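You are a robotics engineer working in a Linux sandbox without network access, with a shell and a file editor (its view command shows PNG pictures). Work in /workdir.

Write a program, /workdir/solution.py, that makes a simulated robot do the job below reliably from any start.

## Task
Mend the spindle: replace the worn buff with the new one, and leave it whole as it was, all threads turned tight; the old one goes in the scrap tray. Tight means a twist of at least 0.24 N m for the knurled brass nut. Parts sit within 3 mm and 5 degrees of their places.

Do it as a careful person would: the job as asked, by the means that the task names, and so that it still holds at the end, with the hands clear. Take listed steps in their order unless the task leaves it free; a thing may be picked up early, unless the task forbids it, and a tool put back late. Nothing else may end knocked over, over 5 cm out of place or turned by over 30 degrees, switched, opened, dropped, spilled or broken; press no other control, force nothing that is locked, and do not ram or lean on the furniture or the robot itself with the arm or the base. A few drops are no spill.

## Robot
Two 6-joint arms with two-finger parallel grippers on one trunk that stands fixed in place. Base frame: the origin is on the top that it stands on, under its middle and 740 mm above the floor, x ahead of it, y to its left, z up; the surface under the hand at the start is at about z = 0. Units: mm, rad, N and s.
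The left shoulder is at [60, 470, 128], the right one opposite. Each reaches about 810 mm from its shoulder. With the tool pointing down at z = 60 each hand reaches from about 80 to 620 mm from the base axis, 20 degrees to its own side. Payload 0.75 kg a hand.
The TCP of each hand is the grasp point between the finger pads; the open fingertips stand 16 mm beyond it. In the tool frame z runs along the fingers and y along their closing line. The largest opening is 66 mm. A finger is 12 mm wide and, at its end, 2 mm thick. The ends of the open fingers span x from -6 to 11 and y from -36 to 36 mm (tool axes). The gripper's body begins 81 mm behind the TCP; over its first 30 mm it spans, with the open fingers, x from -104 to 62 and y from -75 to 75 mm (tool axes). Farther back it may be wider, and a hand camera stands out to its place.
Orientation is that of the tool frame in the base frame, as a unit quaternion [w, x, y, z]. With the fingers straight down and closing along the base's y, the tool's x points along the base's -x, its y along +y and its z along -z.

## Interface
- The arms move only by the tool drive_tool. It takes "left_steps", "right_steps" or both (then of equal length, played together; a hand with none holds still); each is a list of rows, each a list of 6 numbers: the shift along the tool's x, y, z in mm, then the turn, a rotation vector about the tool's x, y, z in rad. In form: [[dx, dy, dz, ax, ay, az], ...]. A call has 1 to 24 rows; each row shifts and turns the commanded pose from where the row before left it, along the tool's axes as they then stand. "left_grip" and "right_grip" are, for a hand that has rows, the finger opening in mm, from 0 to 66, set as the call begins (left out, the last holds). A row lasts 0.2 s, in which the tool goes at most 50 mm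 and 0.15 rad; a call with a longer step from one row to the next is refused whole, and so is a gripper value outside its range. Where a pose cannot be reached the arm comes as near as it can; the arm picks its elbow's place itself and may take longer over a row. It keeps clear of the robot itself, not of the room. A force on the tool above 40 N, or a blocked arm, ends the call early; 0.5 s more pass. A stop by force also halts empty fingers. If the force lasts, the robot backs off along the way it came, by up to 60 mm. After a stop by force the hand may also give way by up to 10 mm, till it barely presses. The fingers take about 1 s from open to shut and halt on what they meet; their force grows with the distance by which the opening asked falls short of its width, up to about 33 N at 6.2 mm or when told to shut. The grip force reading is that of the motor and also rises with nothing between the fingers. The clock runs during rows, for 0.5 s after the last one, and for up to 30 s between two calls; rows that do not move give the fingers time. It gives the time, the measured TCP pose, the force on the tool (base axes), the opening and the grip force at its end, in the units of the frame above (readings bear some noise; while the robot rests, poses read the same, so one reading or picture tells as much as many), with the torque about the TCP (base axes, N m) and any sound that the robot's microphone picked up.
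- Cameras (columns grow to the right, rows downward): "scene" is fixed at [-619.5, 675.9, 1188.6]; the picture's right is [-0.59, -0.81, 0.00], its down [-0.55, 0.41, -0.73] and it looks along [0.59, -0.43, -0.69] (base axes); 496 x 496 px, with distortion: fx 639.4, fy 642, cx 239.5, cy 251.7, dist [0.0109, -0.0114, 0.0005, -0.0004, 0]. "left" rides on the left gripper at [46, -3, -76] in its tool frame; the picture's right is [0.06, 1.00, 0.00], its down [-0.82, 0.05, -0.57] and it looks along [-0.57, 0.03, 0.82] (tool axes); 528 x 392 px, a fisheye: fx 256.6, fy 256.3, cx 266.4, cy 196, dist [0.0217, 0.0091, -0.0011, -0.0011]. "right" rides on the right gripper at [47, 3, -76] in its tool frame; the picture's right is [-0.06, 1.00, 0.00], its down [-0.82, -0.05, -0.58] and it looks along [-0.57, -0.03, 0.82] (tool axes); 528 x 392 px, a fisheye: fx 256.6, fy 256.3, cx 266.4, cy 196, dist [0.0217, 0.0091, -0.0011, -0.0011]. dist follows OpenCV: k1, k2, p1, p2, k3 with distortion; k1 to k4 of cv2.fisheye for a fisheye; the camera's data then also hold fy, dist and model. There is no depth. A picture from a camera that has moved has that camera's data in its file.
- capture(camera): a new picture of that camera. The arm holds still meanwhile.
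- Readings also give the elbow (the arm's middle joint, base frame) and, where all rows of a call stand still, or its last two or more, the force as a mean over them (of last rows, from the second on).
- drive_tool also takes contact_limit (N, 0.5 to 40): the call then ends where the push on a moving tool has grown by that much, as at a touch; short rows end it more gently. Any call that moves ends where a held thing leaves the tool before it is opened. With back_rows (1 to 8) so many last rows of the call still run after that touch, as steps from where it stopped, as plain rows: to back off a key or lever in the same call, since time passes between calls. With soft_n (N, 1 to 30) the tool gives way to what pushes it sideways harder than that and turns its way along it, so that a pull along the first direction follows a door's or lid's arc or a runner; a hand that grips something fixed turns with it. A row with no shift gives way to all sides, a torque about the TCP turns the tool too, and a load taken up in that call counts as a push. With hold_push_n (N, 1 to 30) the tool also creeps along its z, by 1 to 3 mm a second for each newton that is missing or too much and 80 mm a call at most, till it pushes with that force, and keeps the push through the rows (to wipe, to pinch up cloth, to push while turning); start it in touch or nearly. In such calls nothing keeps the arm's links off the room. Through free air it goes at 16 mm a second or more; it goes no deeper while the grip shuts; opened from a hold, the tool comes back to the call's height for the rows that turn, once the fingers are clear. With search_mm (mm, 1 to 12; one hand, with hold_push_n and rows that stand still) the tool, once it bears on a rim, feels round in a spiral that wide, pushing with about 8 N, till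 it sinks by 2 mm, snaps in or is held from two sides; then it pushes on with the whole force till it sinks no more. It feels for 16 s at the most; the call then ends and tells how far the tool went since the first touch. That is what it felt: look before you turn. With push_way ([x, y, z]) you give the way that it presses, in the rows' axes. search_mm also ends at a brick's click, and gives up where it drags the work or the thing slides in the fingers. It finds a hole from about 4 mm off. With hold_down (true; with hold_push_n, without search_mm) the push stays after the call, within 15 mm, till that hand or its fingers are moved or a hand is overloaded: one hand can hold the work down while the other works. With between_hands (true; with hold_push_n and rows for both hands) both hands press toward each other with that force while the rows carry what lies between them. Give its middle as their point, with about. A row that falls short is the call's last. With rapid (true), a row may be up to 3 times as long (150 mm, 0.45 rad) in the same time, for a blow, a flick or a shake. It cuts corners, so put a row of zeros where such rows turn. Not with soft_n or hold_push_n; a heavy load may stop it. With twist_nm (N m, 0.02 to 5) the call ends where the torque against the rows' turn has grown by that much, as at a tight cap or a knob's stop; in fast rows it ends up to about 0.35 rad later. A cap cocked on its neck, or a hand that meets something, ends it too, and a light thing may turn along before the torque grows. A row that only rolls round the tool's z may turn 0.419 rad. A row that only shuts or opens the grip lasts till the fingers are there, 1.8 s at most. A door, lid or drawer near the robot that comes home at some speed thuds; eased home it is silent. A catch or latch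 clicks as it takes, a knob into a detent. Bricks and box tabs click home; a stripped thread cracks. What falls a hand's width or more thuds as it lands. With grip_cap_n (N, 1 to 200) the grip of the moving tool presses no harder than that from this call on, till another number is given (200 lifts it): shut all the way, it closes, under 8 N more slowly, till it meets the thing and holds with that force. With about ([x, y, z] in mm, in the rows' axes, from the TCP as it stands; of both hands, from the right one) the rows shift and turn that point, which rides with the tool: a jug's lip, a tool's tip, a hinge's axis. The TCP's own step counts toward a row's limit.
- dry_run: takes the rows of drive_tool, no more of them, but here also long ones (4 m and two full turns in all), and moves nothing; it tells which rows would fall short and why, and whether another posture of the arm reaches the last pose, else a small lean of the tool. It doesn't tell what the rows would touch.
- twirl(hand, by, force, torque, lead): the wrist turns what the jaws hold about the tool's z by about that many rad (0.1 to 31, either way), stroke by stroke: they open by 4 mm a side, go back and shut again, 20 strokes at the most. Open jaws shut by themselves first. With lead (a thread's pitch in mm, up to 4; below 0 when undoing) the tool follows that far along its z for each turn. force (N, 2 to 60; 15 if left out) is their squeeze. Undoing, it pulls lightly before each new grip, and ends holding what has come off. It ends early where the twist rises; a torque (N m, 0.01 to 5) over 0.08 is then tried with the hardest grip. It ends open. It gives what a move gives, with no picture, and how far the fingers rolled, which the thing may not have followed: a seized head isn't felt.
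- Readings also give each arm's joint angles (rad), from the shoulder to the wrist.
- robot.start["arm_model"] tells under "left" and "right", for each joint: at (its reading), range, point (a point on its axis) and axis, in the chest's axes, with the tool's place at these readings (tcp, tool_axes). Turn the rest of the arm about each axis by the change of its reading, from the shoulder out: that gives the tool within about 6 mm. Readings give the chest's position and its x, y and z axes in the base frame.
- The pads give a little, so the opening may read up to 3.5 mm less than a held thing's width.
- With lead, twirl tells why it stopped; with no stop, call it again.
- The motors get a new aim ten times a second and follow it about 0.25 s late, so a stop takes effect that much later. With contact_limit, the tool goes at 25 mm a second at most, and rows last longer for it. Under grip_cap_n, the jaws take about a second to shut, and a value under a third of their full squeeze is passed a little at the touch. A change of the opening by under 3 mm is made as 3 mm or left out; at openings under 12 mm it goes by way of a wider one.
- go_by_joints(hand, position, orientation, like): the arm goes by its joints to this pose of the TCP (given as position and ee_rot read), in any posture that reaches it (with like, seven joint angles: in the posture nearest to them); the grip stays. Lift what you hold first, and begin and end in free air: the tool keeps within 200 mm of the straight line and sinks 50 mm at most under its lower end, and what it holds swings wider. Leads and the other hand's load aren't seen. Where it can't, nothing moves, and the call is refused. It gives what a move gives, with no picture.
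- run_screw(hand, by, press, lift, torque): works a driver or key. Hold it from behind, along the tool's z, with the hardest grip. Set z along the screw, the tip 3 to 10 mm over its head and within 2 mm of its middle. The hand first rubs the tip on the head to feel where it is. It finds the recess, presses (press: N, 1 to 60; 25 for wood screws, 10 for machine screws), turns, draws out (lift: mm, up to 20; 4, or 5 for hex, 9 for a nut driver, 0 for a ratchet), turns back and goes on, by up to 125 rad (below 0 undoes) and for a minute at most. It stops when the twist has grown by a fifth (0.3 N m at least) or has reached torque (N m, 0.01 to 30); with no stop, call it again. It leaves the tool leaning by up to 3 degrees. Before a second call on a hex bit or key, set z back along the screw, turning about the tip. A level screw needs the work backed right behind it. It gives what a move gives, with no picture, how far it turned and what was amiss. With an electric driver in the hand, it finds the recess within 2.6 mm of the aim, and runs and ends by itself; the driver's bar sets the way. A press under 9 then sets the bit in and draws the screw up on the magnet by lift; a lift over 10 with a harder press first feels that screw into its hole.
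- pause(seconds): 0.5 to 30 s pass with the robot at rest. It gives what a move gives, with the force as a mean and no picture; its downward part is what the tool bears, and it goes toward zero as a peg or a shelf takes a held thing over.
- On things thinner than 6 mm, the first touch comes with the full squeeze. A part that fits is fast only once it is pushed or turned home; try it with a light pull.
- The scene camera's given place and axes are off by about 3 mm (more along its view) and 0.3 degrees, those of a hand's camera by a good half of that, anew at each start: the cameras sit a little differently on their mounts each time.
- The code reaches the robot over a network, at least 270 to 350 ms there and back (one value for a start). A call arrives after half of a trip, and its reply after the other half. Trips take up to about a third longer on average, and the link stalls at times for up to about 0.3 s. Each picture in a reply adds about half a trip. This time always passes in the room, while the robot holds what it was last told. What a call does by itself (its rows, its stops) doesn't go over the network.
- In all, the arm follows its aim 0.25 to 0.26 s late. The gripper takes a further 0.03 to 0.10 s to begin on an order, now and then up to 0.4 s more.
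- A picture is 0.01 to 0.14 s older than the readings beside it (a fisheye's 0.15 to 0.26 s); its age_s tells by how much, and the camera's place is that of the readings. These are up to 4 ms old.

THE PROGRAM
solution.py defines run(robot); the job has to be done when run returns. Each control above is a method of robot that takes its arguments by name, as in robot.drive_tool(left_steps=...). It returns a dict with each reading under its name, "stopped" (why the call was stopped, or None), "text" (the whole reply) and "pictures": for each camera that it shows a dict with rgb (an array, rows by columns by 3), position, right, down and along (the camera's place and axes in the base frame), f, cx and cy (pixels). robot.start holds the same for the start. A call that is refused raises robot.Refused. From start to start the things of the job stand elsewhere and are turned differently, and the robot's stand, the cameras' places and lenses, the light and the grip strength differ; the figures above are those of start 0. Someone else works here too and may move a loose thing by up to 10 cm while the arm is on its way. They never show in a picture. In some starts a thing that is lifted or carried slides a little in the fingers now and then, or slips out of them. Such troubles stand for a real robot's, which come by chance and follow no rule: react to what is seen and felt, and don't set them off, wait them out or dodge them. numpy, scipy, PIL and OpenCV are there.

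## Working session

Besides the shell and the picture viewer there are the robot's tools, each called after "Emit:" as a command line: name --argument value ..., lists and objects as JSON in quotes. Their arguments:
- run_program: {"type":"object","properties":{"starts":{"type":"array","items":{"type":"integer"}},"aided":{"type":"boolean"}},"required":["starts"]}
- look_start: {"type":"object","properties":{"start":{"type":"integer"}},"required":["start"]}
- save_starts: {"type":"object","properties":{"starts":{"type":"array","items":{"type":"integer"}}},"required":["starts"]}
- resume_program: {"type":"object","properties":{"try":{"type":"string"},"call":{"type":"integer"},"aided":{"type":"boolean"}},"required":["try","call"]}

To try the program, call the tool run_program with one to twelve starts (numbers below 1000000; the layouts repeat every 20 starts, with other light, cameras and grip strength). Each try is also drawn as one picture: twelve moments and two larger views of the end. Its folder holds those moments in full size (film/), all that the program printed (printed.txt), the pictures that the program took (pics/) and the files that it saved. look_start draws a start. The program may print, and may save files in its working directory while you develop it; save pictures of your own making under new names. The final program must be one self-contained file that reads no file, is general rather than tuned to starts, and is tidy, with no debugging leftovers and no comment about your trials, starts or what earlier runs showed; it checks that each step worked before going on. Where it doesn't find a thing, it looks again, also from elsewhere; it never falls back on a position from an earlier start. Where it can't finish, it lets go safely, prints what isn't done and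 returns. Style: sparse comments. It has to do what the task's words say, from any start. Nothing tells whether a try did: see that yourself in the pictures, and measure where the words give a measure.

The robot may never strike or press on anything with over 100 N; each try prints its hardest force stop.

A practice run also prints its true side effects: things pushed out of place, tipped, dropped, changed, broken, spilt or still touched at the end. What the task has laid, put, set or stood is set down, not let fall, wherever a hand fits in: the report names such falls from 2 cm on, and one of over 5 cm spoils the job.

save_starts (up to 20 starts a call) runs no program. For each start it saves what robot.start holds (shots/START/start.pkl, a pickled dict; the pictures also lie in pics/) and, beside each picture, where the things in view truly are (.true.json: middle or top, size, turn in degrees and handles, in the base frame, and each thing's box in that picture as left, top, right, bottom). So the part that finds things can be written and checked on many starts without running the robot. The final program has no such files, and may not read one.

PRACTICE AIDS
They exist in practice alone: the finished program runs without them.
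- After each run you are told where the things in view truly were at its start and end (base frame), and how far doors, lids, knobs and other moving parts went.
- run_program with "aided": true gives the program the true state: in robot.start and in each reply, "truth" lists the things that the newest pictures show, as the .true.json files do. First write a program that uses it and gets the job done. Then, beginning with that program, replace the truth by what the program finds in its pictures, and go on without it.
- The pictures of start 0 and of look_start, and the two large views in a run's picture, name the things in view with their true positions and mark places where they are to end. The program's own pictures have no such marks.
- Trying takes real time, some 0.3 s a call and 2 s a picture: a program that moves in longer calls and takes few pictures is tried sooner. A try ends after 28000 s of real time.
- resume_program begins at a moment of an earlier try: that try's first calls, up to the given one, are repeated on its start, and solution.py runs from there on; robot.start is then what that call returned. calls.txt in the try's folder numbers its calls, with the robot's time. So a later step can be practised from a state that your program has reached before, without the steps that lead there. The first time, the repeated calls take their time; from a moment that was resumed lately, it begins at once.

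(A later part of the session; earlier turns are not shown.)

Emit:
run_program --starts '[400,401,402,403,404,405,406,407,408,409,410,411]'

```text
start 400: the program ran to its end; ended at 1058 s after 532 calls; force stops 0; side effects: none; picture: runs/046_start400/film.png
truly, at the start (base frame, mm): buff middle [104.0, 108.0, 16.0], turned -61.0 degrees; round horsehair brush middle [260.0, 0.0, 88.0], turned -90.0 degrees; felt burnisher middle [260.0, 0.0, 134.0], turned -90.0 degrees; clamping flange middle [260.0, 0.0, 155.0], turned -90.0 degrees; knurled brass nut middle [260.0, 0.0, 170.0], turned -90.0 degrees; worn buff middle [260.0, 0.0, 56.0], turned -90.0 degrees; scrap tray top [270.0, -330.0, 4.0], turned -90.0 degrees; leaflet middle [445.0, 340.0, 133.0], turned -86.0 degrees; scrap tray middle [270.0, -330.0, 18.0], turned -90.0 degrees
truly, at the end (base frame, mm): buff middle [260.0, 0.0, 56.0], turned -48.0 degrees; round horsehair brush middle [260.0, 0.0, 88.0], turned -90.0 degrees; spindle spacer middle [260.0, 0.0, 112.0], turned -90.0 degrees; felt burnisher middle [260.0, 0.0, 134.0], turned -83.0 degrees; clamping flange middle [260.0, 0.0, 155.0], turned -91.0 degrees; knurled brass nut middle [260.0, 0.0, 170.0], turned 113.0 degrees; worn buff middle [267.0, -327.0, 20.0], turned -124.0 degrees; scrap tray top [270.0, -330.0, 4.0], turned -90.0 degrees; leaflet middle [445.0, 340.0, 133.0], turned -86.0 degrees; scrap tray middle [270.0, -330.0, 18.0], turned -90.0 degrees
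the burnisher slipped away

start 401: the program ran to its end; ended at 1048 s after 503 calls; force stops 0; side effects: none; picture: runs/046_start401/film.png
truly, at the start (base frame, mm): buff middle [123.0, 247.0, 16.0], turned -32.0 degrees; round horsehair brush middle [260.0, 0.0, 88.0], turned -90.0 degrees; felt burnisher middle [260.0, 0.0, 134.0], turned -90.0 degrees; clamping flange middle [260.0, 0.0, 155.0], turned -90.0 degrees; knurled brass nut middle [260.0, 0.0, 170.0], turned -90.0 degrees; worn buff middle [260.0, 0.0, 56.0], turned -90.0 degrees; scrap tray top [270.0, -330.0, 4.0], turned -90.0 degrees; scrap tray middle [270.0, -330.0, 18.0], turned -90.0 degrees; leaflet middle [518.0, 300.0, 133.0], turned -106.0 degrees
truly, at the end (base frame, mm): buff middle [260.0, 0.0, 56.0], turned -26.0 degrees; round horsehair brush middle [260.0, 0.0, 88.0], turned -88.0 degrees; felt burnisher middle [260.0, 0.0, 134.0], turned -88.0 degrees; clamping flange middle [260.0, 0.0, 155.0], turned -88.0 degrees; knurled brass nut middle [260.0, 0.0, 170.0], turned 170.0 degrees; worn buff middle [272.0, -332.0, 20.0], turned -125.0 degrees; scrap tray top [270.0, -330.0, 4.0], turned -90.0 degrees; scrap tray middle [270.0, -330.0, 18.0], turned -90.0 degrees; leaflet middle [518.0, 300.0, 133.0], turned -106.0 degrees

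start 402: the program ran to its end; ended at 1044 s after 494 calls; force stops 0; side effects: none; picture: runs/046_start402/film.png
truly, at the start (base frame, mm): buff middle [248.0, 324.0, 16.0], turned -81.0 degrees; round horsehair brush middle [210.0, 50.0, 88.0], turned -90.0 degrees; felt burnisher middle [210.0, 50.0, 134.0], turned -90.0 degrees; clamping flange middle [210.0, 50.0, 155.0], turned -90.0 degrees; knurled brass nut middle [210.0, 50.0, 170.0], turned -90.0 degrees; worn buff middle [210.0, 50.0, 56.0], turned -90.0 degrees; scrap tray top [220.0, -280.0, 4.0], turned -90.0 degrees; leaflet middle [503.0, 218.0, 133.0], turned -105.0 degrees; scrap tray middle [220.0, -280.0, 18.0], turned -90.0 degrees
truly, at the end (base frame, mm): buff middle [210.0, 50.0, 56.0], turned -114.0 degrees; round horsehair brush middle [210.0, 50.0, 88.0], turned -92.0 degrees; felt burnisher middle [210.0, 50.0, 134.0], turned -92.0 degrees; clamping flange middle [210.0, 50.0, 155.0], turned -92.0 degrees; knurled brass nut middle [210.0, 50.0, 170.0], turned 139.0 degrees; worn buff middle [210.0, -272.0, 20.0], turned -109.0 degrees; scrap tray top [220.0, -280.0, 4.0], turned -90.0 degrees; scrap tray middle [220.0, -280.0, 18.0], turned -90.0 degrees; leaflet middle [503.0, 218.0, 133.0], turned -105.0 degrees

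start 403: the program ran to its end; ended at 1030 s after 510 calls; force stops 0; side effects: none; picture: runs/046_start403/film.png
truly, at the start (base frame, mm): buff middle [171.0, 326.0, 16.0], turned -114.0 degrees; round horsehair brush middle [260.0, 100.0, 88.0], turned -90.0 degrees; felt burnisher middle [260.0, 100.0, 134.0], turned -90.0 degrees; clamping flange middle [260.0, 100.0, 155.0], turned -90.0 degrees; knurled brass nut middle [260.0, 100.0, 170.0], turned -90.0 degrees; worn buff middle [260.0, 100.0, 56.0], turned -90.0 degrees; scrap tray top [270.0, -230.0, 4.0], turned -90.0 degrees; leaflet middle [452.0, 461.0, 133.0], turned -105.0 degrees; scrap tray middle [270.0, -230.0, 18.0], turned -90.0 degrees
truly, at the end (base frame, mm): buff middle [260.0, 100.0, 56.0], turned -124.0 degrees; round horsehair brush middle [260.0, 100.0, 88.0], turned -84.0 degrees; felt burnisher middle [260.0, 100.0, 134.0], turned -84.0 degrees; clamping flange middle [260.0, 100.0, 155.0], turned -84.0 degrees; knurled brass nut middle [260.0, 100.0, 170.0], turned 122.0 degrees; worn buff middle [283.0, -230.0, 20.0], turned -113.0 degrees; scrap tray top [270.0, -230.0, 4.0], turned -90.0 degrees; leaflet middle [452.0, 461.0, 133.0], turned -105.0 degrees; scrap tray middle [270.0, -230.0, 18.0], turned -90.0 degrees

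start 404: the program ran to its end; ended at 972 s after 483 calls; force stops 0; side effects: none; picture: runs/046_start404/film.png
truly, at the start (base frame, mm): buff middle [175.0, 236.0, 16.0], turned 46.0 degrees; round horsehair brush middle [310.0, 100.0, 88.0], turned -90.0 degrees; felt burnisher middle [310.0, 100.0, 134.0], turned -90.0 degrees; clamping flange middle [310.0, 100.0, 155.0], turned -90.0 degrees; knurled brass nut middle [310.0, 100.0, 170.0], turned -90.0 degrees; worn buff middle [310.0, 100.0, 56.0], turned -90.0 degrees; scrap tray top [320.0, -230.0, 4.0], turned -90.0 degrees; scrap tray middle [320.0, -230.0, 18.0], turned -90.0 degrees; leaflet middle [488.0, 500.0, 133.0], turned -95.0 degrees
truly, at the end (base frame, mm): buff middle [310.0, 100.0, 56.0], turned 56.0 degrees; round horsehair brush middle [310.0, 100.0, 88.0], turned -80.0 degrees; felt burnisher middle [310.0, 100.0, 134.0], turned -87.0 degrees; clamping flange middle [310.0, 100.0, 155.0], turned -80.0 degrees; knurled brass nut middle [310.0, 100.0, 170.0], turned 135.0 degrees; worn buff middle [327.0, -233.0, 20.0], turned -112.0 degrees; scrap tray top [320.0, -230.0, 4.0], turned -90.0 degrees; leaflet middle [488.0, 500.0, 133.0], turned -95.0 degrees; scrap tray middle [320.0, -230.0, 18.0], turned -90.0 degrees
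the spacer slipped away

start 405: the program ran to its end; ended at 1037 s after 506 calls; force stops 0; side effects: none; picture: runs/046_start405/film.png
truly, at the start (base frame, mm): buff middle [204.0, 346.0, 16.0], turned -75.0 degrees; round horsehair brush middle [210.0, 50.0, 88.0], turned -90.0 degrees; felt burnisher middle [210.0, 50.0, 134.0], turned -90.0 degrees; clamping flange middle [210.0, 50.0, 155.0], turned -90.0 degrees; knurled brass nut middle [210.0, 50.0, 170.0], turned -90.0 degrees; worn buff middle [210.0, 50.0, 56.0], turned -90.0 degrees; scrap tray top [220.0, -280.0, 4.0], turned -90.0 degrees; leaflet middle [431.0, 445.0, 133.0], turned -79.0 degrees; scrap tray middle [220.0, -280.0, 18.0], turned -90.0 degrees
truly, at the end (base frame, mm): buff middle [210.0, 50.0, 56.0], turned -95.0 degrees; round horsehair brush middle [210.0, 50.0, 88.0], turned -90.0 degrees; felt burnisher middle [210.0, 50.0, 134.0], turned -96.0 degrees; clamping flange middle [210.0, 50.0, 155.0], turned -93.0 degrees; knurled brass nut middle [210.0, 50.0, 170.0], turned 147.0 degrees; worn buff middle [229.0, -281.0, 20.0], turned -116.0 degrees; scrap tray top [220.0, -280.0, 4.0], turned -90.0 degrees; leaflet middle [431.0, 445.0, 133.0], turned -79.0 degrees; scrap tray middle [220.0, -280.0, 18.0], turned -90.0 degrees
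the new buff slipped away

start 406: the program ran to its end; ended at 1009 s after 509 calls; force stops 0; side effects: none; picture: runs/046_start406/film.png
truly, at the start (base frame, mm): buff middle [154.0, 94.0, 16.0], turned -57.0 degrees; round horsehair brush middle [310.0, 50.0, 88.0], turned -90.0 degrees; felt burnisher middle [310.0, 50.0, 134.0], turned -90.0 degrees; clamping flange middle [310.0, 50.0, 155.0], turned -90.0 degrees; knurled brass nut middle [310.0, 50.0, 170.0], turned -90.0 degrees; worn buff middle [310.0, 50.0, 56.0], turned -90.0 degrees; scrap tray top [320.0, -280.0, 4.0], turned -90.0 degrees; scrap tray middle [320.0, -280.0, 18.0], turned -90.0 degrees; leaflet middle [489.0, 301.0, 133.0], turned -92.0 degrees
truly, at the end (base frame, mm): buff middle [310.0, 50.0, 56.0], turned -40.0 degrees; round horsehair brush middle [310.0, 50.0, 88.0], turned -82.0 degrees; felt burnisher middle [310.0, 50.0, 134.0], turned -83.0 degrees; clamping flange middle [310.0, 50.0, 155.0], turned -84.0 degrees; knurled brass nut middle [310.0, 50.0, 170.0], turned 137.0 degrees; worn buff middle [325.0, -280.0, 20.0], turned -120.0 degrees; scrap tray top [320.0, -280.0, 4.0], turned -90.0 degrees; leaflet middle [489.0, 301.0, 133.0], turned -92.0 degrees; scrap tray middle [320.0, -280.0, 18.0], turned -90.0 degrees

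start 407: the program ran to its end; ended at 1002 s after 500 calls; force stops 0; side effects: none; picture: runs/046_start407/film.png
truly, at the start (base frame, mm): buff middle [335.0, 142.0, 16.0], turned -19.0 degrees; round horsehair brush middle [310.0, 0.0, 88.0], turned -90.0 degrees; felt burnisher middle [310.0, 0.0, 134.0], turned -90.0 degrees; clamping flange middle [310.0, 0.0, 155.0], turned -90.0 degrees; knurled brass nut middle [310.0, 0.0, 170.0], turned -90.0 degrees; worn buff middle [310.0, 0.0, 56.0], turned -90.0 degrees; scrap tray top [320.0, -330.0, 4.0], turned -90.0 degrees; scrap tray middle [320.0, -330.0, 18.0], turned -90.0 degrees; leaflet middle [555.0, 266.0, 133.0], turned -78.0 degrees
truly, at the end (base frame, mm): buff middle [310.0, 0.0, 56.0], turned -32.0 degrees; round horsehair brush middle [310.0, 0.0, 88.0], turned -82.0 degrees; felt burnisher middle [310.0, 0.0, 134.0], turned -83.0 degrees; clamping flange middle [310.0, 0.0, 155.0], turned -83.0 degrees; knurled brass nut middle [310.0, 0.0, 170.0], turned 125.0 degrees; worn buff middle [321.0, -331.0, 20.0], turned -124.0 degrees; scrap tray top [320.0, -330.0, 4.0], turned -90.0 degrees; scrap tray middle [320.0, -330.0, 18.0], turned -90.0 degrees; leaflet middle [555.0, 266.0, 133.0], turned -78.0 degrees
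the burnisher slipped away

start 408: the program ran to its end; ended at 1048 s after 511 calls; force stops 0; side effects: none; picture: runs/046_start408/film.png
truly, at the start (base frame, mm): buff middle [202.0, 342.0, 16.0], turned -151.0 degrees; round horsehair brush middle [160.0, 150.0, 88.0], turned -90.0 degrees; felt burnisher middle [160.0, 150.0, 134.0], turned -90.0 degrees; clamping flange middle [160.0, 150.0, 155.0], turned -90.0 degrees; knurled brass nut middle [160.0, 150.0, 170.0], turned -90.0 degrees; worn buff middle [160.0, 150.0, 56.0], turned -90.0 degrees; scrap tray top [170.0, -180.0, 4.0], turned -90.0 degrees; leaflet middle [439.0, 477.0, 133.0], turned -79.0 degrees; scrap tray middle [170.0, -180.0, 18.0], turned -90.0 degrees
truly, at the end (base frame, mm): buff middle [160.0, 150.0, 56.0], turned 156.0 degrees; round horsehair brush middle [160.0, 150.0, 88.0], turned -97.0 degrees; spindle spacer middle [160.0, 150.0, 112.0], turned -97.0 degrees; felt burnisher middle [160.0, 150.0, 134.0], turned -97.0 degrees; clamping flange middle [160.0, 150.0, 155.0], turned -97.0 degrees; knurled brass nut middle [160.0, 150.0, 170.0], turned 173.0 degrees; worn buff middle [174.0, -179.0, 20.0], turned -102.0 degrees; scrap tray top [170.0, -180.0, 4.0], turned -90.0 degrees; leaflet middle [439.0, 477.0, 133.0], turned -79.0 degrees; scrap tray middle [170.0, -180.0, 18.0], turned -90.0 degrees
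the new buff slipped away

start 409: the program ran to its end; ended at 1170 s after 581 calls; force stops 0; side effects: none; picture: runs/046_start409/film.png
truly, at the start (base frame, mm): buff middle [150.0, 192.0, 16.0], turned -58.0 degrees; round horsehair brush middle [160.0, 50.0, 88.0], turned -90.0 degrees; felt burnisher middle [160.0, 50.0, 134.0], turned -90.0 degrees; clamping flange middle [160.0, 50.0, 155.0], turned -90.0 degrees; knurled brass nut middle [160.0, 50.0, 170.0], turned -90.0 degrees; worn buff middle [160.0, 50.0, 56.0], turned -90.0 degrees; scrap tray top [170.0, -280.0, 4.0], turned -90.0 degrees; leaflet middle [443.0, 231.0, 133.0], turned -98.0 degrees; scrap tray middle [170.0, -280.0, 18.0], turned -90.0 degrees
truly, at the end (base frame, mm): buff middle [160.0, 50.0, 56.0], turned -61.0 degrees; round horsehair brush middle [160.0, 50.0, 88.0], turned -78.0 degrees; felt burnisher middle [160.0, 50.0, 134.0], turned -99.0 degrees; clamping flange middle [160.0, 50.0, 155.0], turned -99.0 degrees; knurled brass nut middle [160.0, 50.0, 170.0], turned 106.0 degrees; worn buff middle [178.0, -276.0, 20.0], turned -109.0 degrees; scrap tray top [170.0, -280.0, 4.0], turned -90.0 degrees; leaflet middle [443.0, 231.0, 133.0], turned -98.0 degrees; scrap tray middle [170.0, -280.0, 18.0], turned -90.0 degrees
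the nut slipped away
the nut slipped away
the nut slipped away

start 410: the program ran to its end; ended at 1027 s after 487 calls; force stops 0; side effects: none; picture: runs/046_start410/film.png
truly, at the start (base frame, mm): buff middle [313.0, 266.0, 16.0], turned 67.0 degrees; round horsehair brush middle [310.0, 0.0, 88.0], turned -90.0 degrees; spindle spacer middle [310.0, 0.0, 112.0], turned -90.0 degrees; felt burnisher middle [310.0, 0.0, 134.0], turned -90.0 degrees; clamping flange middle [310.0, 0.0, 155.0], turned -90.0 degrees; knurled brass nut middle [310.0, 0.0, 170.0], turned -90.0 degrees; worn buff middle [310.0, 0.0, 56.0], turned -90.0 degrees; scrap tray top [320.0, -330.0, 4.0], turned -90.0 degrees; scrap tray middle [320.0, -330.0, 18.0], turned -90.0 degrees
truly, at the end (base frame, mm): buff middle [310.0, 0.0, 56.0], turned 49.0 degrees; round horsehair brush middle [310.0, 0.0, 88.0], turned -82.0 degrees; spindle spacer middle [310.0, 0.0, 112.0], turned -85.0 degrees; felt burnisher middle [310.0, 0.0, 134.0], turned -85.0 degrees; clamping flange middle [310.0, 0.0, 155.0], turned -82.0 degrees; knurled brass nut middle [310.0, 0.0, 170.0], turned 134.0 degrees; worn buff middle [333.0, -333.0, 20.0], turned -128.0 degrees; scrap tray top [320.0, -330.0, 4.0], turned -90.0 degrees; scrap tray middle [320.0, -330.0, 18.0], turned -90.0 degrees; leaflet middle [571.0, 333.0, 133.0], turned -105.0 degrees

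start 411: the program ran to its end; ended at 997 s after 489 calls; force stops 0; side effects: none; picture: runs/046_start411/film.png
truly, at the start (base frame, mm): buff middle [157.0, 118.0, 16.0], turned 70.0 degrees; round horsehair brush middle [310.0, 50.0, 88.0], turned -90.0 degrees; felt burnisher middle [310.0, 50.0, 134.0], turned -90.0 degrees; clamping flange middle [310.0, 50.0, 155.0], turned -90.0 degrees; knurled brass nut middle [310.0, 50.0, 170.0], turned -90.0 degrees; worn buff middle [310.0, 50.0, 56.0], turned -90.0 degrees; scrap tray top [320.0, -280.0, 4.0], turned -90.0 degrees; scrap tray middle [320.0, -280.0, 18.0], turned -90.0 degrees; leaflet middle [562.0, 315.0, 133.0], turned -98.0 degrees
truly, at the end (base frame, mm): buff middle [310.0, 50.0, 56.0], turned 86.0 degrees; round horsehair brush middle [310.0, 50.0, 88.0], turned -39.0 degrees; felt burnisher middle [310.0, 50.0, 134.0], turned -86.0 degrees; clamping flange middle [310.0, 50.0, 155.0], turned -82.0 degrees; knurled brass nut middle [310.0, 50.0, 170.0], turned 170.0 degrees; worn buff middle [317.0, -281.0, 20.0], turned -116.0 degrees; scrap tray top [320.0, -280.0, 4.0], turned -90.0 degrees; scrap tray middle [320.0, -280.0, 18.0], turned -90.0 degrees; leaflet middle [562.0, 315.0, 133.0], turned -98.0 degrees
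```

```bash
cd /workdir; md5sum solution.py
```

```text
4c56ad4599936c581e8b5d3b7ba48aaf  solution.py
```

Emit:
run_program --starts '[412,413,414,415,416,417,418,419,420,421,422,423]'

```text
start 412: the program ran to its end; ended at 1147 s after 559 calls; force stops 0; side effects: none; picture: runs/047_start412/film.png
truly, at the start (base frame, mm): buff middle [148.0, 265.0, 16.0], turned -91.0 degrees; round horsehair brush middle [210.0, 50.0, 88.0], turned -90.0 degrees; felt burnisher middle [210.0, 50.0, 134.0], turned -90.0 degrees; clamping flange middle [210.0, 50.0, 155.0], turned -90.0 degrees; knurled brass nut middle [210.0, 50.0, 170.0], turned -90.0 degrees; worn buff middle [210.0, 50.0, 56.0], turned -90.0 degrees; scrap tray top [220.0, -280.0, 4.0], turned -90.0 degrees; scrap tray middle [220.0, -280.0, 18.0], turned -90.0 degrees; leaflet middle [536.0, 228.0, 133.0], turned -89.0 degrees
truly, at the end (base frame, mm): buff middle [210.0, 50.0, 56.0], turned -93.0 degrees; round horsehair brush middle [210.0, 50.0, 88.0], turned -94.0 degrees; felt burnisher middle [210.0, 50.0, 134.0], turned -94.0 degrees; clamping flange middle [210.0, 50.0, 155.0], turned -95.0 degrees; knurled brass nut middle [210.0, 50.0, 170.0], turned 156.0 degrees; worn buff middle [218.0, -279.0, 20.0], turned -113.0 degrees; scrap tray top [220.0, -280.0, 4.0], turned -90.0 degrees; scrap tray middle [220.0, -280.0, 18.0], turned -90.0 degrees; leaflet middle [536.0, 228.0, 133.0], turned -89.0 degrees

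start 413: the program ran to its end; ended at 990 s after 491 calls; force stops 0; side effects: none; picture: runs/047_start413/film.png
truly, at the start (base frame, mm): buff middle [183.0, 257.0, 16.0], turned 169.0 degrees; round horsehair brush middle [260.0, 100.0, 88.0], turned -90.0 degrees; felt burnisher middle [260.0, 100.0, 134.0], turned -90.0 degrees; clamping flange middle [260.0, 100.0, 155.0], turned -90.0 degrees; knurled brass nut middle [260.0, 100.0, 170.0], turned -90.0 degrees; worn buff middle [260.0, 100.0, 56.0], turned -90.0 degrees; scrap tray top [270.0, -230.0, 4.0], turned -90.0 degrees; scrap tray middle [270.0, -230.0, 18.0], turned -90.0 degrees; leaflet middle [446.0, 482.0, 133.0], turned -104.0 degrees
truly, at the end (base frame, mm): buff middle [260.0, 100.0, 56.0], turned 172.0 degrees; round horsehair brush middle [260.0, 100.0, 88.0], turned -81.0 degrees; felt burnisher middle [260.0, 100.0, 134.0], turned -84.0 degrees; clamping flange middle [260.0, 100.0, 155.0], turned -83.0 degrees; knurled brass nut middle [260.0, 100.0, 170.0], turned 144.0 degrees; worn buff middle [272.0, -233.0, 20.0], turned -110.0 degrees; scrap tray top [270.0, -230.0, 4.0], turned -90.0 degrees; leaflet middle [446.0, 482.0, 133.0], turned -104.0 degrees; scrap tray middle [270.0, -230.0, 18.0], turned -90.0 degrees

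start 414: the program ran to its end; ended at 929 s after 456 calls; force stops 0; side effects: none; picture: runs/047_start414/film.png
truly, at the start (base frame, mm): buff middle [156.0, 197.0, 16.0], turned 118.0 degrees; round horsehair brush middle [210.0, 50.0, 88.0], turned -90.0 degrees; felt burnisher middle [210.0, 50.0, 134.0], turned -90.0 degrees; clamping flange middle [210.0, 50.0, 155.0], turned -90.0 degrees; knurled brass nut middle [210.0, 50.0, 170.0], turned -90.0 degrees; worn buff middle [210.0, 50.0, 56.0], turned -90.0 degrees; scrap tray top [220.0, -280.0, 4.0], turned -90.0 degrees; scrap tray middle [220.0, -280.0, 18.0], turned -90.0 degrees; leaflet middle [520.0, 318.0, 133.0], turned -91.0 degrees
truly, at the end (base frame, mm): buff middle [210.0, 50.0, 56.0], turned 118.0 degrees; round horsehair brush middle [210.0, 50.0, 88.0], turned -95.0 degrees; felt burnisher middle [210.0, 50.0, 134.0], turned -95.0 degrees; clamping flange middle [210.0, 50.0, 155.0], turned -95.0 degrees; knurled brass nut middle [210.0, 50.0, 170.0], turned 155.0 degrees; worn buff middle [241.0, -285.0, 20.0], turned -117.0 degrees; scrap tray top [220.0, -280.0, 4.0], turned -90.0 degrees; leaflet middle [520.0, 318.0, 133.0], turned -91.0 degrees; scrap tray middle [220.0, -280.0, 18.0], turned -90.0 degrees

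start 415: the program ran to its end; ended at 951 s after 460 calls; force stops 0; side effects: none; picture: runs/047_start415/film.png
truly, at the start (base frame, mm): buff middle [212.0, 266.0, 16.0], turned -111.0 degrees; round horsehair brush middle [160.0, 100.0, 88.0], turned -90.0 degrees; felt burnisher middle [160.0, 100.0, 134.0], turned -90.0 degrees; clamping flange middle [160.0, 100.0, 155.0], turned -90.0 degrees; knurled brass nut middle [160.0, 100.0, 170.0], turned -90.0 degrees; worn buff middle [160.0, 100.0, 56.0], turned -90.0 degrees; scrap tray top [170.0, -230.0, 4.0], turned -90.0 degrees; leaflet middle [430.0, 409.0, 133.0], turned -100.0 degrees; scrap tray middle [170.0, -230.0, 18.0], turned -90.0 degrees
truly, at the end (base frame, mm): buff middle [160.0, 100.0, 56.0], turned -134.0 degrees; round horsehair brush middle [160.0, 100.0, 88.0], turned -94.0 degrees; felt burnisher middle [160.0, 100.0, 134.0], turned -94.0 degrees; clamping flange middle [160.0, 100.0, 155.0], turned -94.0 degrees; knurled brass nut middle [160.0, 100.0, 170.0], turned 178.0 degrees; worn buff middle [169.0, -226.0, 20.0], turned -106.0 degrees; scrap tray top [170.0, -230.0, 4.0], turned -90.0 degrees; leaflet middle [430.0, 409.0, 133.0], turned -100.0 degrees; scrap tray middle [170.0, -230.0, 18.0], turned -90.0 degrees

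start 416: the program ran to its end; ended at 925 s after 453 calls; force stops 0; side effects: none; picture: runs/047_start416/film.png
truly, at the start (base frame, mm): buff middle [193.0, 228.0, 16.0], turned -44.0 degrees; round horsehair brush middle [260.0, 50.0, 88.0], turned -90.0 degrees; felt burnisher middle [260.0, 50.0, 134.0], turned -90.0 degrees; clamping flange middle [260.0, 50.0, 155.0], turned -90.0 degrees; knurled brass nut middle [260.0, 50.0, 170.0], turned -90.0 degrees; worn buff middle [260.0, 50.0, 56.0], turned -90.0 degrees; scrap tray top [270.0, -280.0, 4.0], turned -90.0 degrees; scrap tray middle [270.0, -280.0, 18.0], turned -90.0 degrees; leaflet middle [531.0, 347.0, 133.0], turned -71.0 degrees
truly, at the end (base frame, mm): buff middle [260.0, 50.0, 56.0], turned -43.0 degrees; round horsehair brush middle [260.0, 50.0, 88.0], turned -87.0 degrees; felt burnisher middle [260.0, 50.0, 134.0], turned -85.0 degrees; clamping flange middle [260.0, 50.0, 155.0], turned -85.0 degrees; knurled brass nut middle [260.0, 50.0, 170.0], turned -175.0 degrees; worn buff middle [282.0, -282.0, 20.0], turned -117.0 degrees; scrap tray top [270.0, -280.0, 4.0], turned -90.0 degrees; leaflet middle [531.0, 347.0, 133.0], turned -71.0 degrees; scrap tray middle [270.0, -280.0, 18.0], turned -90.0 degrees

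start 417: the program ran to its end; ended at 1053 s after 525 calls; force stops 0; side effects: none; picture: runs/047_start417/film.png
truly, at the start (base frame, mm): buff middle [175.0, 252.0, 16.0], turned 124.0 degrees; round horsehair brush middle [310.0, -50.0, 88.0], turned -90.0 degrees; felt burnisher middle [310.0, -50.0, 134.0], turned -90.0 degrees; clamping flange middle [310.0, -50.0, 155.0], turned -90.0 degrees; knurled brass nut middle [310.0, -50.0, 170.0], turned -90.0 degrees; worn buff middle [310.0, -50.0, 56.0], turned -90.0 degrees; scrap tray top [320.0, -380.0, 4.0], turned -90.0 degrees; leaflet middle [512.0, 142.0, 133.0], turned -93.0 degrees; scrap tray middle [320.0, -380.0, 18.0], turned -90.0 degrees
truly, at the end (base frame, mm): buff middle [310.0, -50.0, 56.0], turned 124.0 degrees; round horsehair brush middle [310.0, -50.0, 88.0], turned -98.0 degrees; spindle spacer middle [310.0, -50.0, 112.0], turned -96.0 degrees; felt burnisher middle [310.0, -50.0, 134.0], turned -98.0 degrees; clamping flange middle [310.0, -50.0, 155.0], turned -99.0 degrees; knurled brass nut middle [310.0, -50.0, 170.0], turned 120.0 degrees; worn buff middle [324.0, -377.0, 20.0], turned -132.0 degrees; scrap tray top [320.0, -380.0, 4.0], turned -90.0 degrees; scrap tray middle [320.0, -380.0, 18.0], turned -90.0 degrees; leaflet middle [512.0, 142.0, 133.0], turned -93.0 degrees
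the nut slipped away

start 418: the program ran to its end; ended at 967 s after 478 calls; force stops 0; side effects: none; picture: runs/047_start418/film.png
truly, at the start (base frame, mm): buff middle [200.0, 265.0, 16.0], turned 78.0 degrees; round horsehair brush middle [260.0, 150.0, 88.0], turned -90.0 degrees; felt burnisher middle [260.0, 150.0, 134.0], turned -90.0 degrees; clamping flange middle [260.0, 150.0, 155.0], turned -90.0 degrees; knurled brass nut middle [260.0, 150.0, 170.0], turned -90.0 degrees; worn buff middle [260.0, 150.0, 56.0], turned -90.0 degrees; scrap tray top [270.0, -180.0, 4.0], turned -90.0 degrees; leaflet middle [547.0, 368.0, 133.0], turned -84.0 degrees; scrap tray middle [270.0, -180.0, 18.0], turned -90.0 degrees
truly, at the end (base frame, mm): buff middle [260.0, 150.0, 56.0], turned 78.0 degrees; round horsehair brush middle [260.0, 150.0, 88.0], turned -79.0 degrees; spindle spacer middle [260.0, 150.0, 112.0], turned -90.0 degrees; felt burnisher middle [260.0, 150.0, 134.0], turned -75.0 degrees; clamping flange middle [260.0, 150.0, 155.0], turned -79.0 degrees; knurled brass nut middle [260.0, 150.0, 170.0], turned 145.0 degrees; worn buff middle [275.0, -181.0, 20.0], turned -107.0 degrees; scrap tray top [270.0, -180.0, 4.0], turned -90.0 degrees; leaflet middle [547.0, 368.0, 133.0], turned -84.0 degrees; scrap tray middle [270.0, -180.0, 18.0], turned -90.0 degrees
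the burnisher slipped away

start 419: the program ran to its end; ended at 1084 s after 538 calls; force stops 0; side effects: none; picture: runs/047_start419/film.png
truly, at the start (base frame, mm): buff middle [40.0, 242.0, 16.0], turned -115.0 degrees; round horsehair brush middle [310.0, 150.0, 88.0], turned -90.0 degrees; felt burnisher middle [310.0, 150.0, 134.0], turned -90.0 degrees; clamping flange middle [310.0, 150.0, 155.0], turned -90.0 degrees; knurled brass nut middle [310.0, 150.0, 170.0], turned -90.0 degrees; worn buff middle [310.0, 150.0, 56.0], turned -90.0 degrees; scrap tray top [320.0, -180.0, 4.0], turned -90.0 degrees; leaflet middle [499.0, 556.0, 133.0], turned -81.0 degrees; scrap tray middle [320.0, -180.0, 18.0], turned -90.0 degrees
truly, at the end (base frame, mm): buff middle [310.0, 150.0, 56.0], turned -77.0 degrees; round horsehair brush middle [310.0, 150.0, 88.0], turned -76.0 degrees; felt burnisher middle [310.0, 150.0, 134.0], turned -89.0 degrees; clamping flange middle [310.0, 150.0, 155.0], turned -90.0 degrees; knurled brass nut middle [310.0, 150.0, 170.0], turned 149.0 degrees; worn buff middle [334.0, -172.0, 20.0], turned -110.0 degrees; scrap tray top [321.0, -179.0, 4.0], turned -90.0 degrees; leaflet middle [499.0, 556.0, 133.0], turned -81.0 degrees; scrap tray middle [321.0, -179.0, 18.0], turned -90.0 degrees
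the new buff slipped away

start 420: the program ran to its end; ended at 971 s after 466 calls; force stops 0; side effects: none; picture: runs/047_start420/film.png
truly, at the start (base frame, mm): buff middle [104.0, 108.0, 16.0], turned -61.0 degrees; round horsehair brush middle [260.0, 0.0, 88.0], turned -90.0 degrees; felt burnisher middle [260.0, 0.0, 134.0], turned -90.0 degrees; clamping flange middle [260.0, 0.0, 155.0], turned -90.0 degrees; knurled brass nut middle [260.0, 0.0, 170.0], turned -90.0 degrees; worn buff middle [260.0, 0.0, 56.0], turned -90.0 degrees; scrap tray top [270.0, -330.0, 4.0], turned -90.0 degrees; leaflet middle [446.0, 340.0, 133.0], turned -86.0 degrees; scrap tray middle [270.0, -330.0, 18.0], turned -90.0 degrees
truly, at the end (base frame, mm): buff middle [260.0, 0.0, 56.0], turned -45.0 degrees; round horsehair brush middle [260.0, 0.0, 88.0], turned -91.0 degrees; spindle spacer middle [260.0, 0.0, 112.0], turned -89.0 degrees; felt burnisher middle [260.0, 0.0, 134.0], turned -91.0 degrees; clamping flange middle [260.0, 0.0, 155.0], turned -91.0 degrees; knurled brass nut middle [260.0, 0.0, 170.0], turned 118.0 degrees; worn buff middle [269.0, -326.0, 20.0], turned -122.0 degrees; scrap tray top [270.0, -330.0, 4.0], turned -90.0 degrees; leaflet middle [446.0, 340.0, 133.0], turned -86.0 degrees; scrap tray middle [270.0, -330.0, 18.0], turned -90.0 degrees

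start 421: the program ran to its end; ended at 1111 s after 523 calls; force stops 0; side effects: none; picture: runs/047_start421/film.png
truly, at the start (base frame, mm): buff middle [123.0, 247.0, 16.0], turned -32.0 degrees; round horsehair brush middle [260.0, 0.0, 88.0], turned -90.0 degrees; felt burnisher middle [260.0, 0.0, 134.0], turned -90.0 degrees; clamping flange middle [260.0, 0.0, 155.0], turned -90.0 degrees; knurled brass nut middle [260.0, 0.0, 170.0], turned -90.0 degrees; worn buff middle [260.0, 0.0, 56.0], turned -90.0 degrees; scrap tray top [270.0, -330.0, 4.0], turned -90.0 degrees; leaflet middle [518.0, 300.0, 133.0], turned -106.0 degrees; scrap tray middle [270.0, -330.0, 18.0], turned -90.0 degrees
truly, at the end (base frame, mm): buff middle [260.0, 0.0, 56.0], turned -43.0 degrees; round horsehair brush middle [260.0, 0.0, 88.0], turned -89.0 degrees; felt burnisher middle [260.0, 0.0, 134.0], turned -88.0 degrees; clamping flange middle [260.0, 0.0, 155.0], turned -88.0 degrees; knurled brass nut middle [260.0, 0.0, 170.0], turned 145.0 degrees; worn buff middle [276.0, -330.0, 20.0], turned -124.0 degrees; scrap tray top [270.0, -330.0, 4.0], turned -90.0 degrees; scrap tray middle [270.0, -330.0, 18.0], turned -90.0 degrees; leaflet middle [518.0, 300.0, 133.0], turned -106.0 degrees

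start 422: the program ran to its end; ended at 1020 s after 505 calls; force stops 0; side effects: none; picture: runs/047_start422/film.png
truly, at the start (base frame, mm): buff middle [248.0, 324.0, 16.0], turned -81.0 degrees; round horsehair brush middle [210.0, 50.0, 88.0], turned -90.0 degrees; felt burnisher middle [210.0, 50.0, 134.0], turned -90.0 degrees; clamping flange middle [210.0, 50.0, 155.0], turned -90.0 degrees; knurled brass nut middle [210.0, 50.0, 170.0], turned -90.0 degrees; worn buff middle [210.0, 50.0, 56.0], turned -90.0 degrees; scrap tray top [220.0, -280.0, 4.0], turned -90.0 degrees; leaflet middle [503.0, 218.0, 133.0], turned -105.0 degrees; scrap tray middle [220.0, -280.0, 18.0], turned -90.0 degrees
truly, at the end (base frame, mm): buff middle [210.0, 50.0, 56.0], turned -132.0 degrees; round horsehair brush middle [210.0, 50.0, 88.0], turned -92.0 degrees; felt burnisher middle [210.0, 50.0, 134.0], turned -93.0 degrees; clamping flange middle [210.0, 50.0, 155.0], turned -93.0 degrees; knurled brass nut middle [210.0, 50.0, 170.0], turned 159.0 degrees; worn buff middle [213.0, -270.0, 20.0], turned -109.0 degrees; scrap tray top [220.0, -280.0, 4.0], turned -90.0 degrees; scrap tray middle [220.0, -280.0, 18.0], turned -90.0 degrees; leaflet middle [503.0, 218.0, 133.0], turned -105.0 degrees

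start 423: the program ran to its end; ended at 1034 s after 509 calls; force stops 0; side effects: none; picture: runs/047_start423/film.png
truly, at the start (base frame, mm): buff middle [171.0, 326.0, 16.0], turned -114.0 degrees; round horsehair brush middle [260.0, 100.0, 88.0], turned -90.0 degrees; spindle spacer middle [260.0, 100.0, 112.0], turned -90.0 degrees; felt burnisher middle [260.0, 100.0, 134.0], turned -90.0 degrees; clamping flange middle [260.0, 100.0, 155.0], turned -90.0 degrees; knurled brass nut middle [260.0, 100.0, 170.0], turned -90.0 degrees; worn buff middle [260.0, 100.0, 56.0], turned -90.0 degrees; scrap tray top [270.0, -230.0, 4.0], turned -90.0 degrees; leaflet middle [452.0, 461.0, 133.0], turned -105.0 degrees; scrap tray middle [270.0, -230.0, 18.0], turned -90.0 degrees
truly, at the end (base frame, mm): buff middle [260.0, 100.0, 56.0], turned -125.0 degrees; round horsehair brush middle [260.0, 100.0, 88.0], turned -84.0 degrees; spindle spacer middle [260.0, 100.0, 112.0], turned -87.0 degrees; felt burnisher middle [260.0, 100.0, 134.0], turned -85.0 degrees; clamping flange middle [260.0, 100.0, 155.0], turned -84.0 degrees; knurled brass nut middle [260.0, 100.0, 170.0], turned 167.0 degrees; worn buff middle [285.0, -232.0, 20.0], turned -113.0 degrees; scrap tray top [271.0, -229.0, 4.0], turned -90.0 degrees; leaflet middle [452.0, 461.0, 133.0], turned -105.0 degrees; scrap tray middle [271.0, -229.0, 18.0], turned -90.0 degrees
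the burnisher slipped away
```

```bash
cd /workdir; md5sum solution.py runs/046_start4*/solution.py runs/047_start4*/solution.py | cut -c1-32 | sort | uniq -c; echo "slips: $(cat runs/04[67]_start4*/printed.txt | grep -c slipped) in $(grep -l slipped runs/04[67]_start4*/printed.txt | wc -l) tries; stopped: $(cat runs/04[67]_start4*/printed.txt | grep -c Stopped)"; grep -n "^import\|^from\|print(" solution.py
```

```text
     25 4c56ad4599936c581e8b5d3b7ba48aaf
slips: 12 in 10 tries; stopped: 0
1:import copy
2:from contextlib import suppress
3:from functools import cached_property
4:from itertools import chain
6:import cv2
7:import numpy as np
8:from scipy.spatial import ConvexHull
9:from scipy.spatial.transform import Rotation
1083:                print(slip)
1816:        print(f"Stopped: {trouble}. Not done: {', '.join(left)}.")
```

View /workdir/runs/047_start414/film.png

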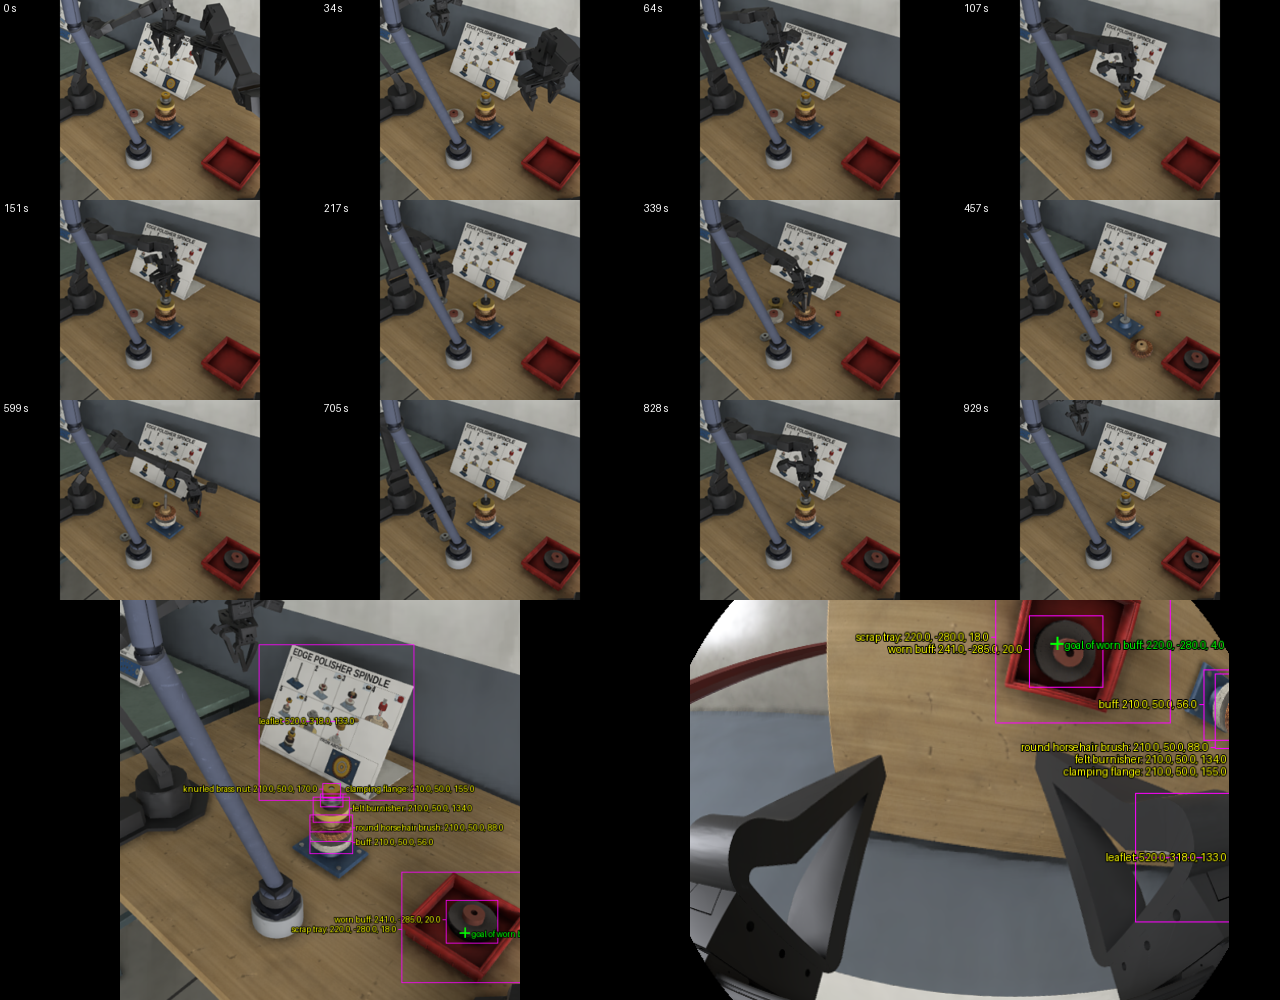

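```bash
cd /workdir && md5sum solution.py solution_046.py && python3 -c "import ast;ast.parse(open('solution.py').read());print('parses')" && wc -l solution.py && grep -nE "open\(|np\.load|pickle|imread|imwrite|truth" solution.py; ls runs | tail -26
```

```text
4c56ad4599936c581e8b5d3b7ba48aaf  solution.py
4c56ad4599936c581e8b5d3b7ba48aaf  solution_046.py
parses
1817 solution.py
045_start315
045_start317
046_start400
046_start401
046_start402
046_start403
046_start404
046_start405
046_start406
046_start407
046_start408
046_start409
046_start410
046_start411
047_start412
047_start413
047_start414
047_start415
047_start416
047_start417
047_start418
047_start419
047_start420
047_start421
047_start422
047_start423
```

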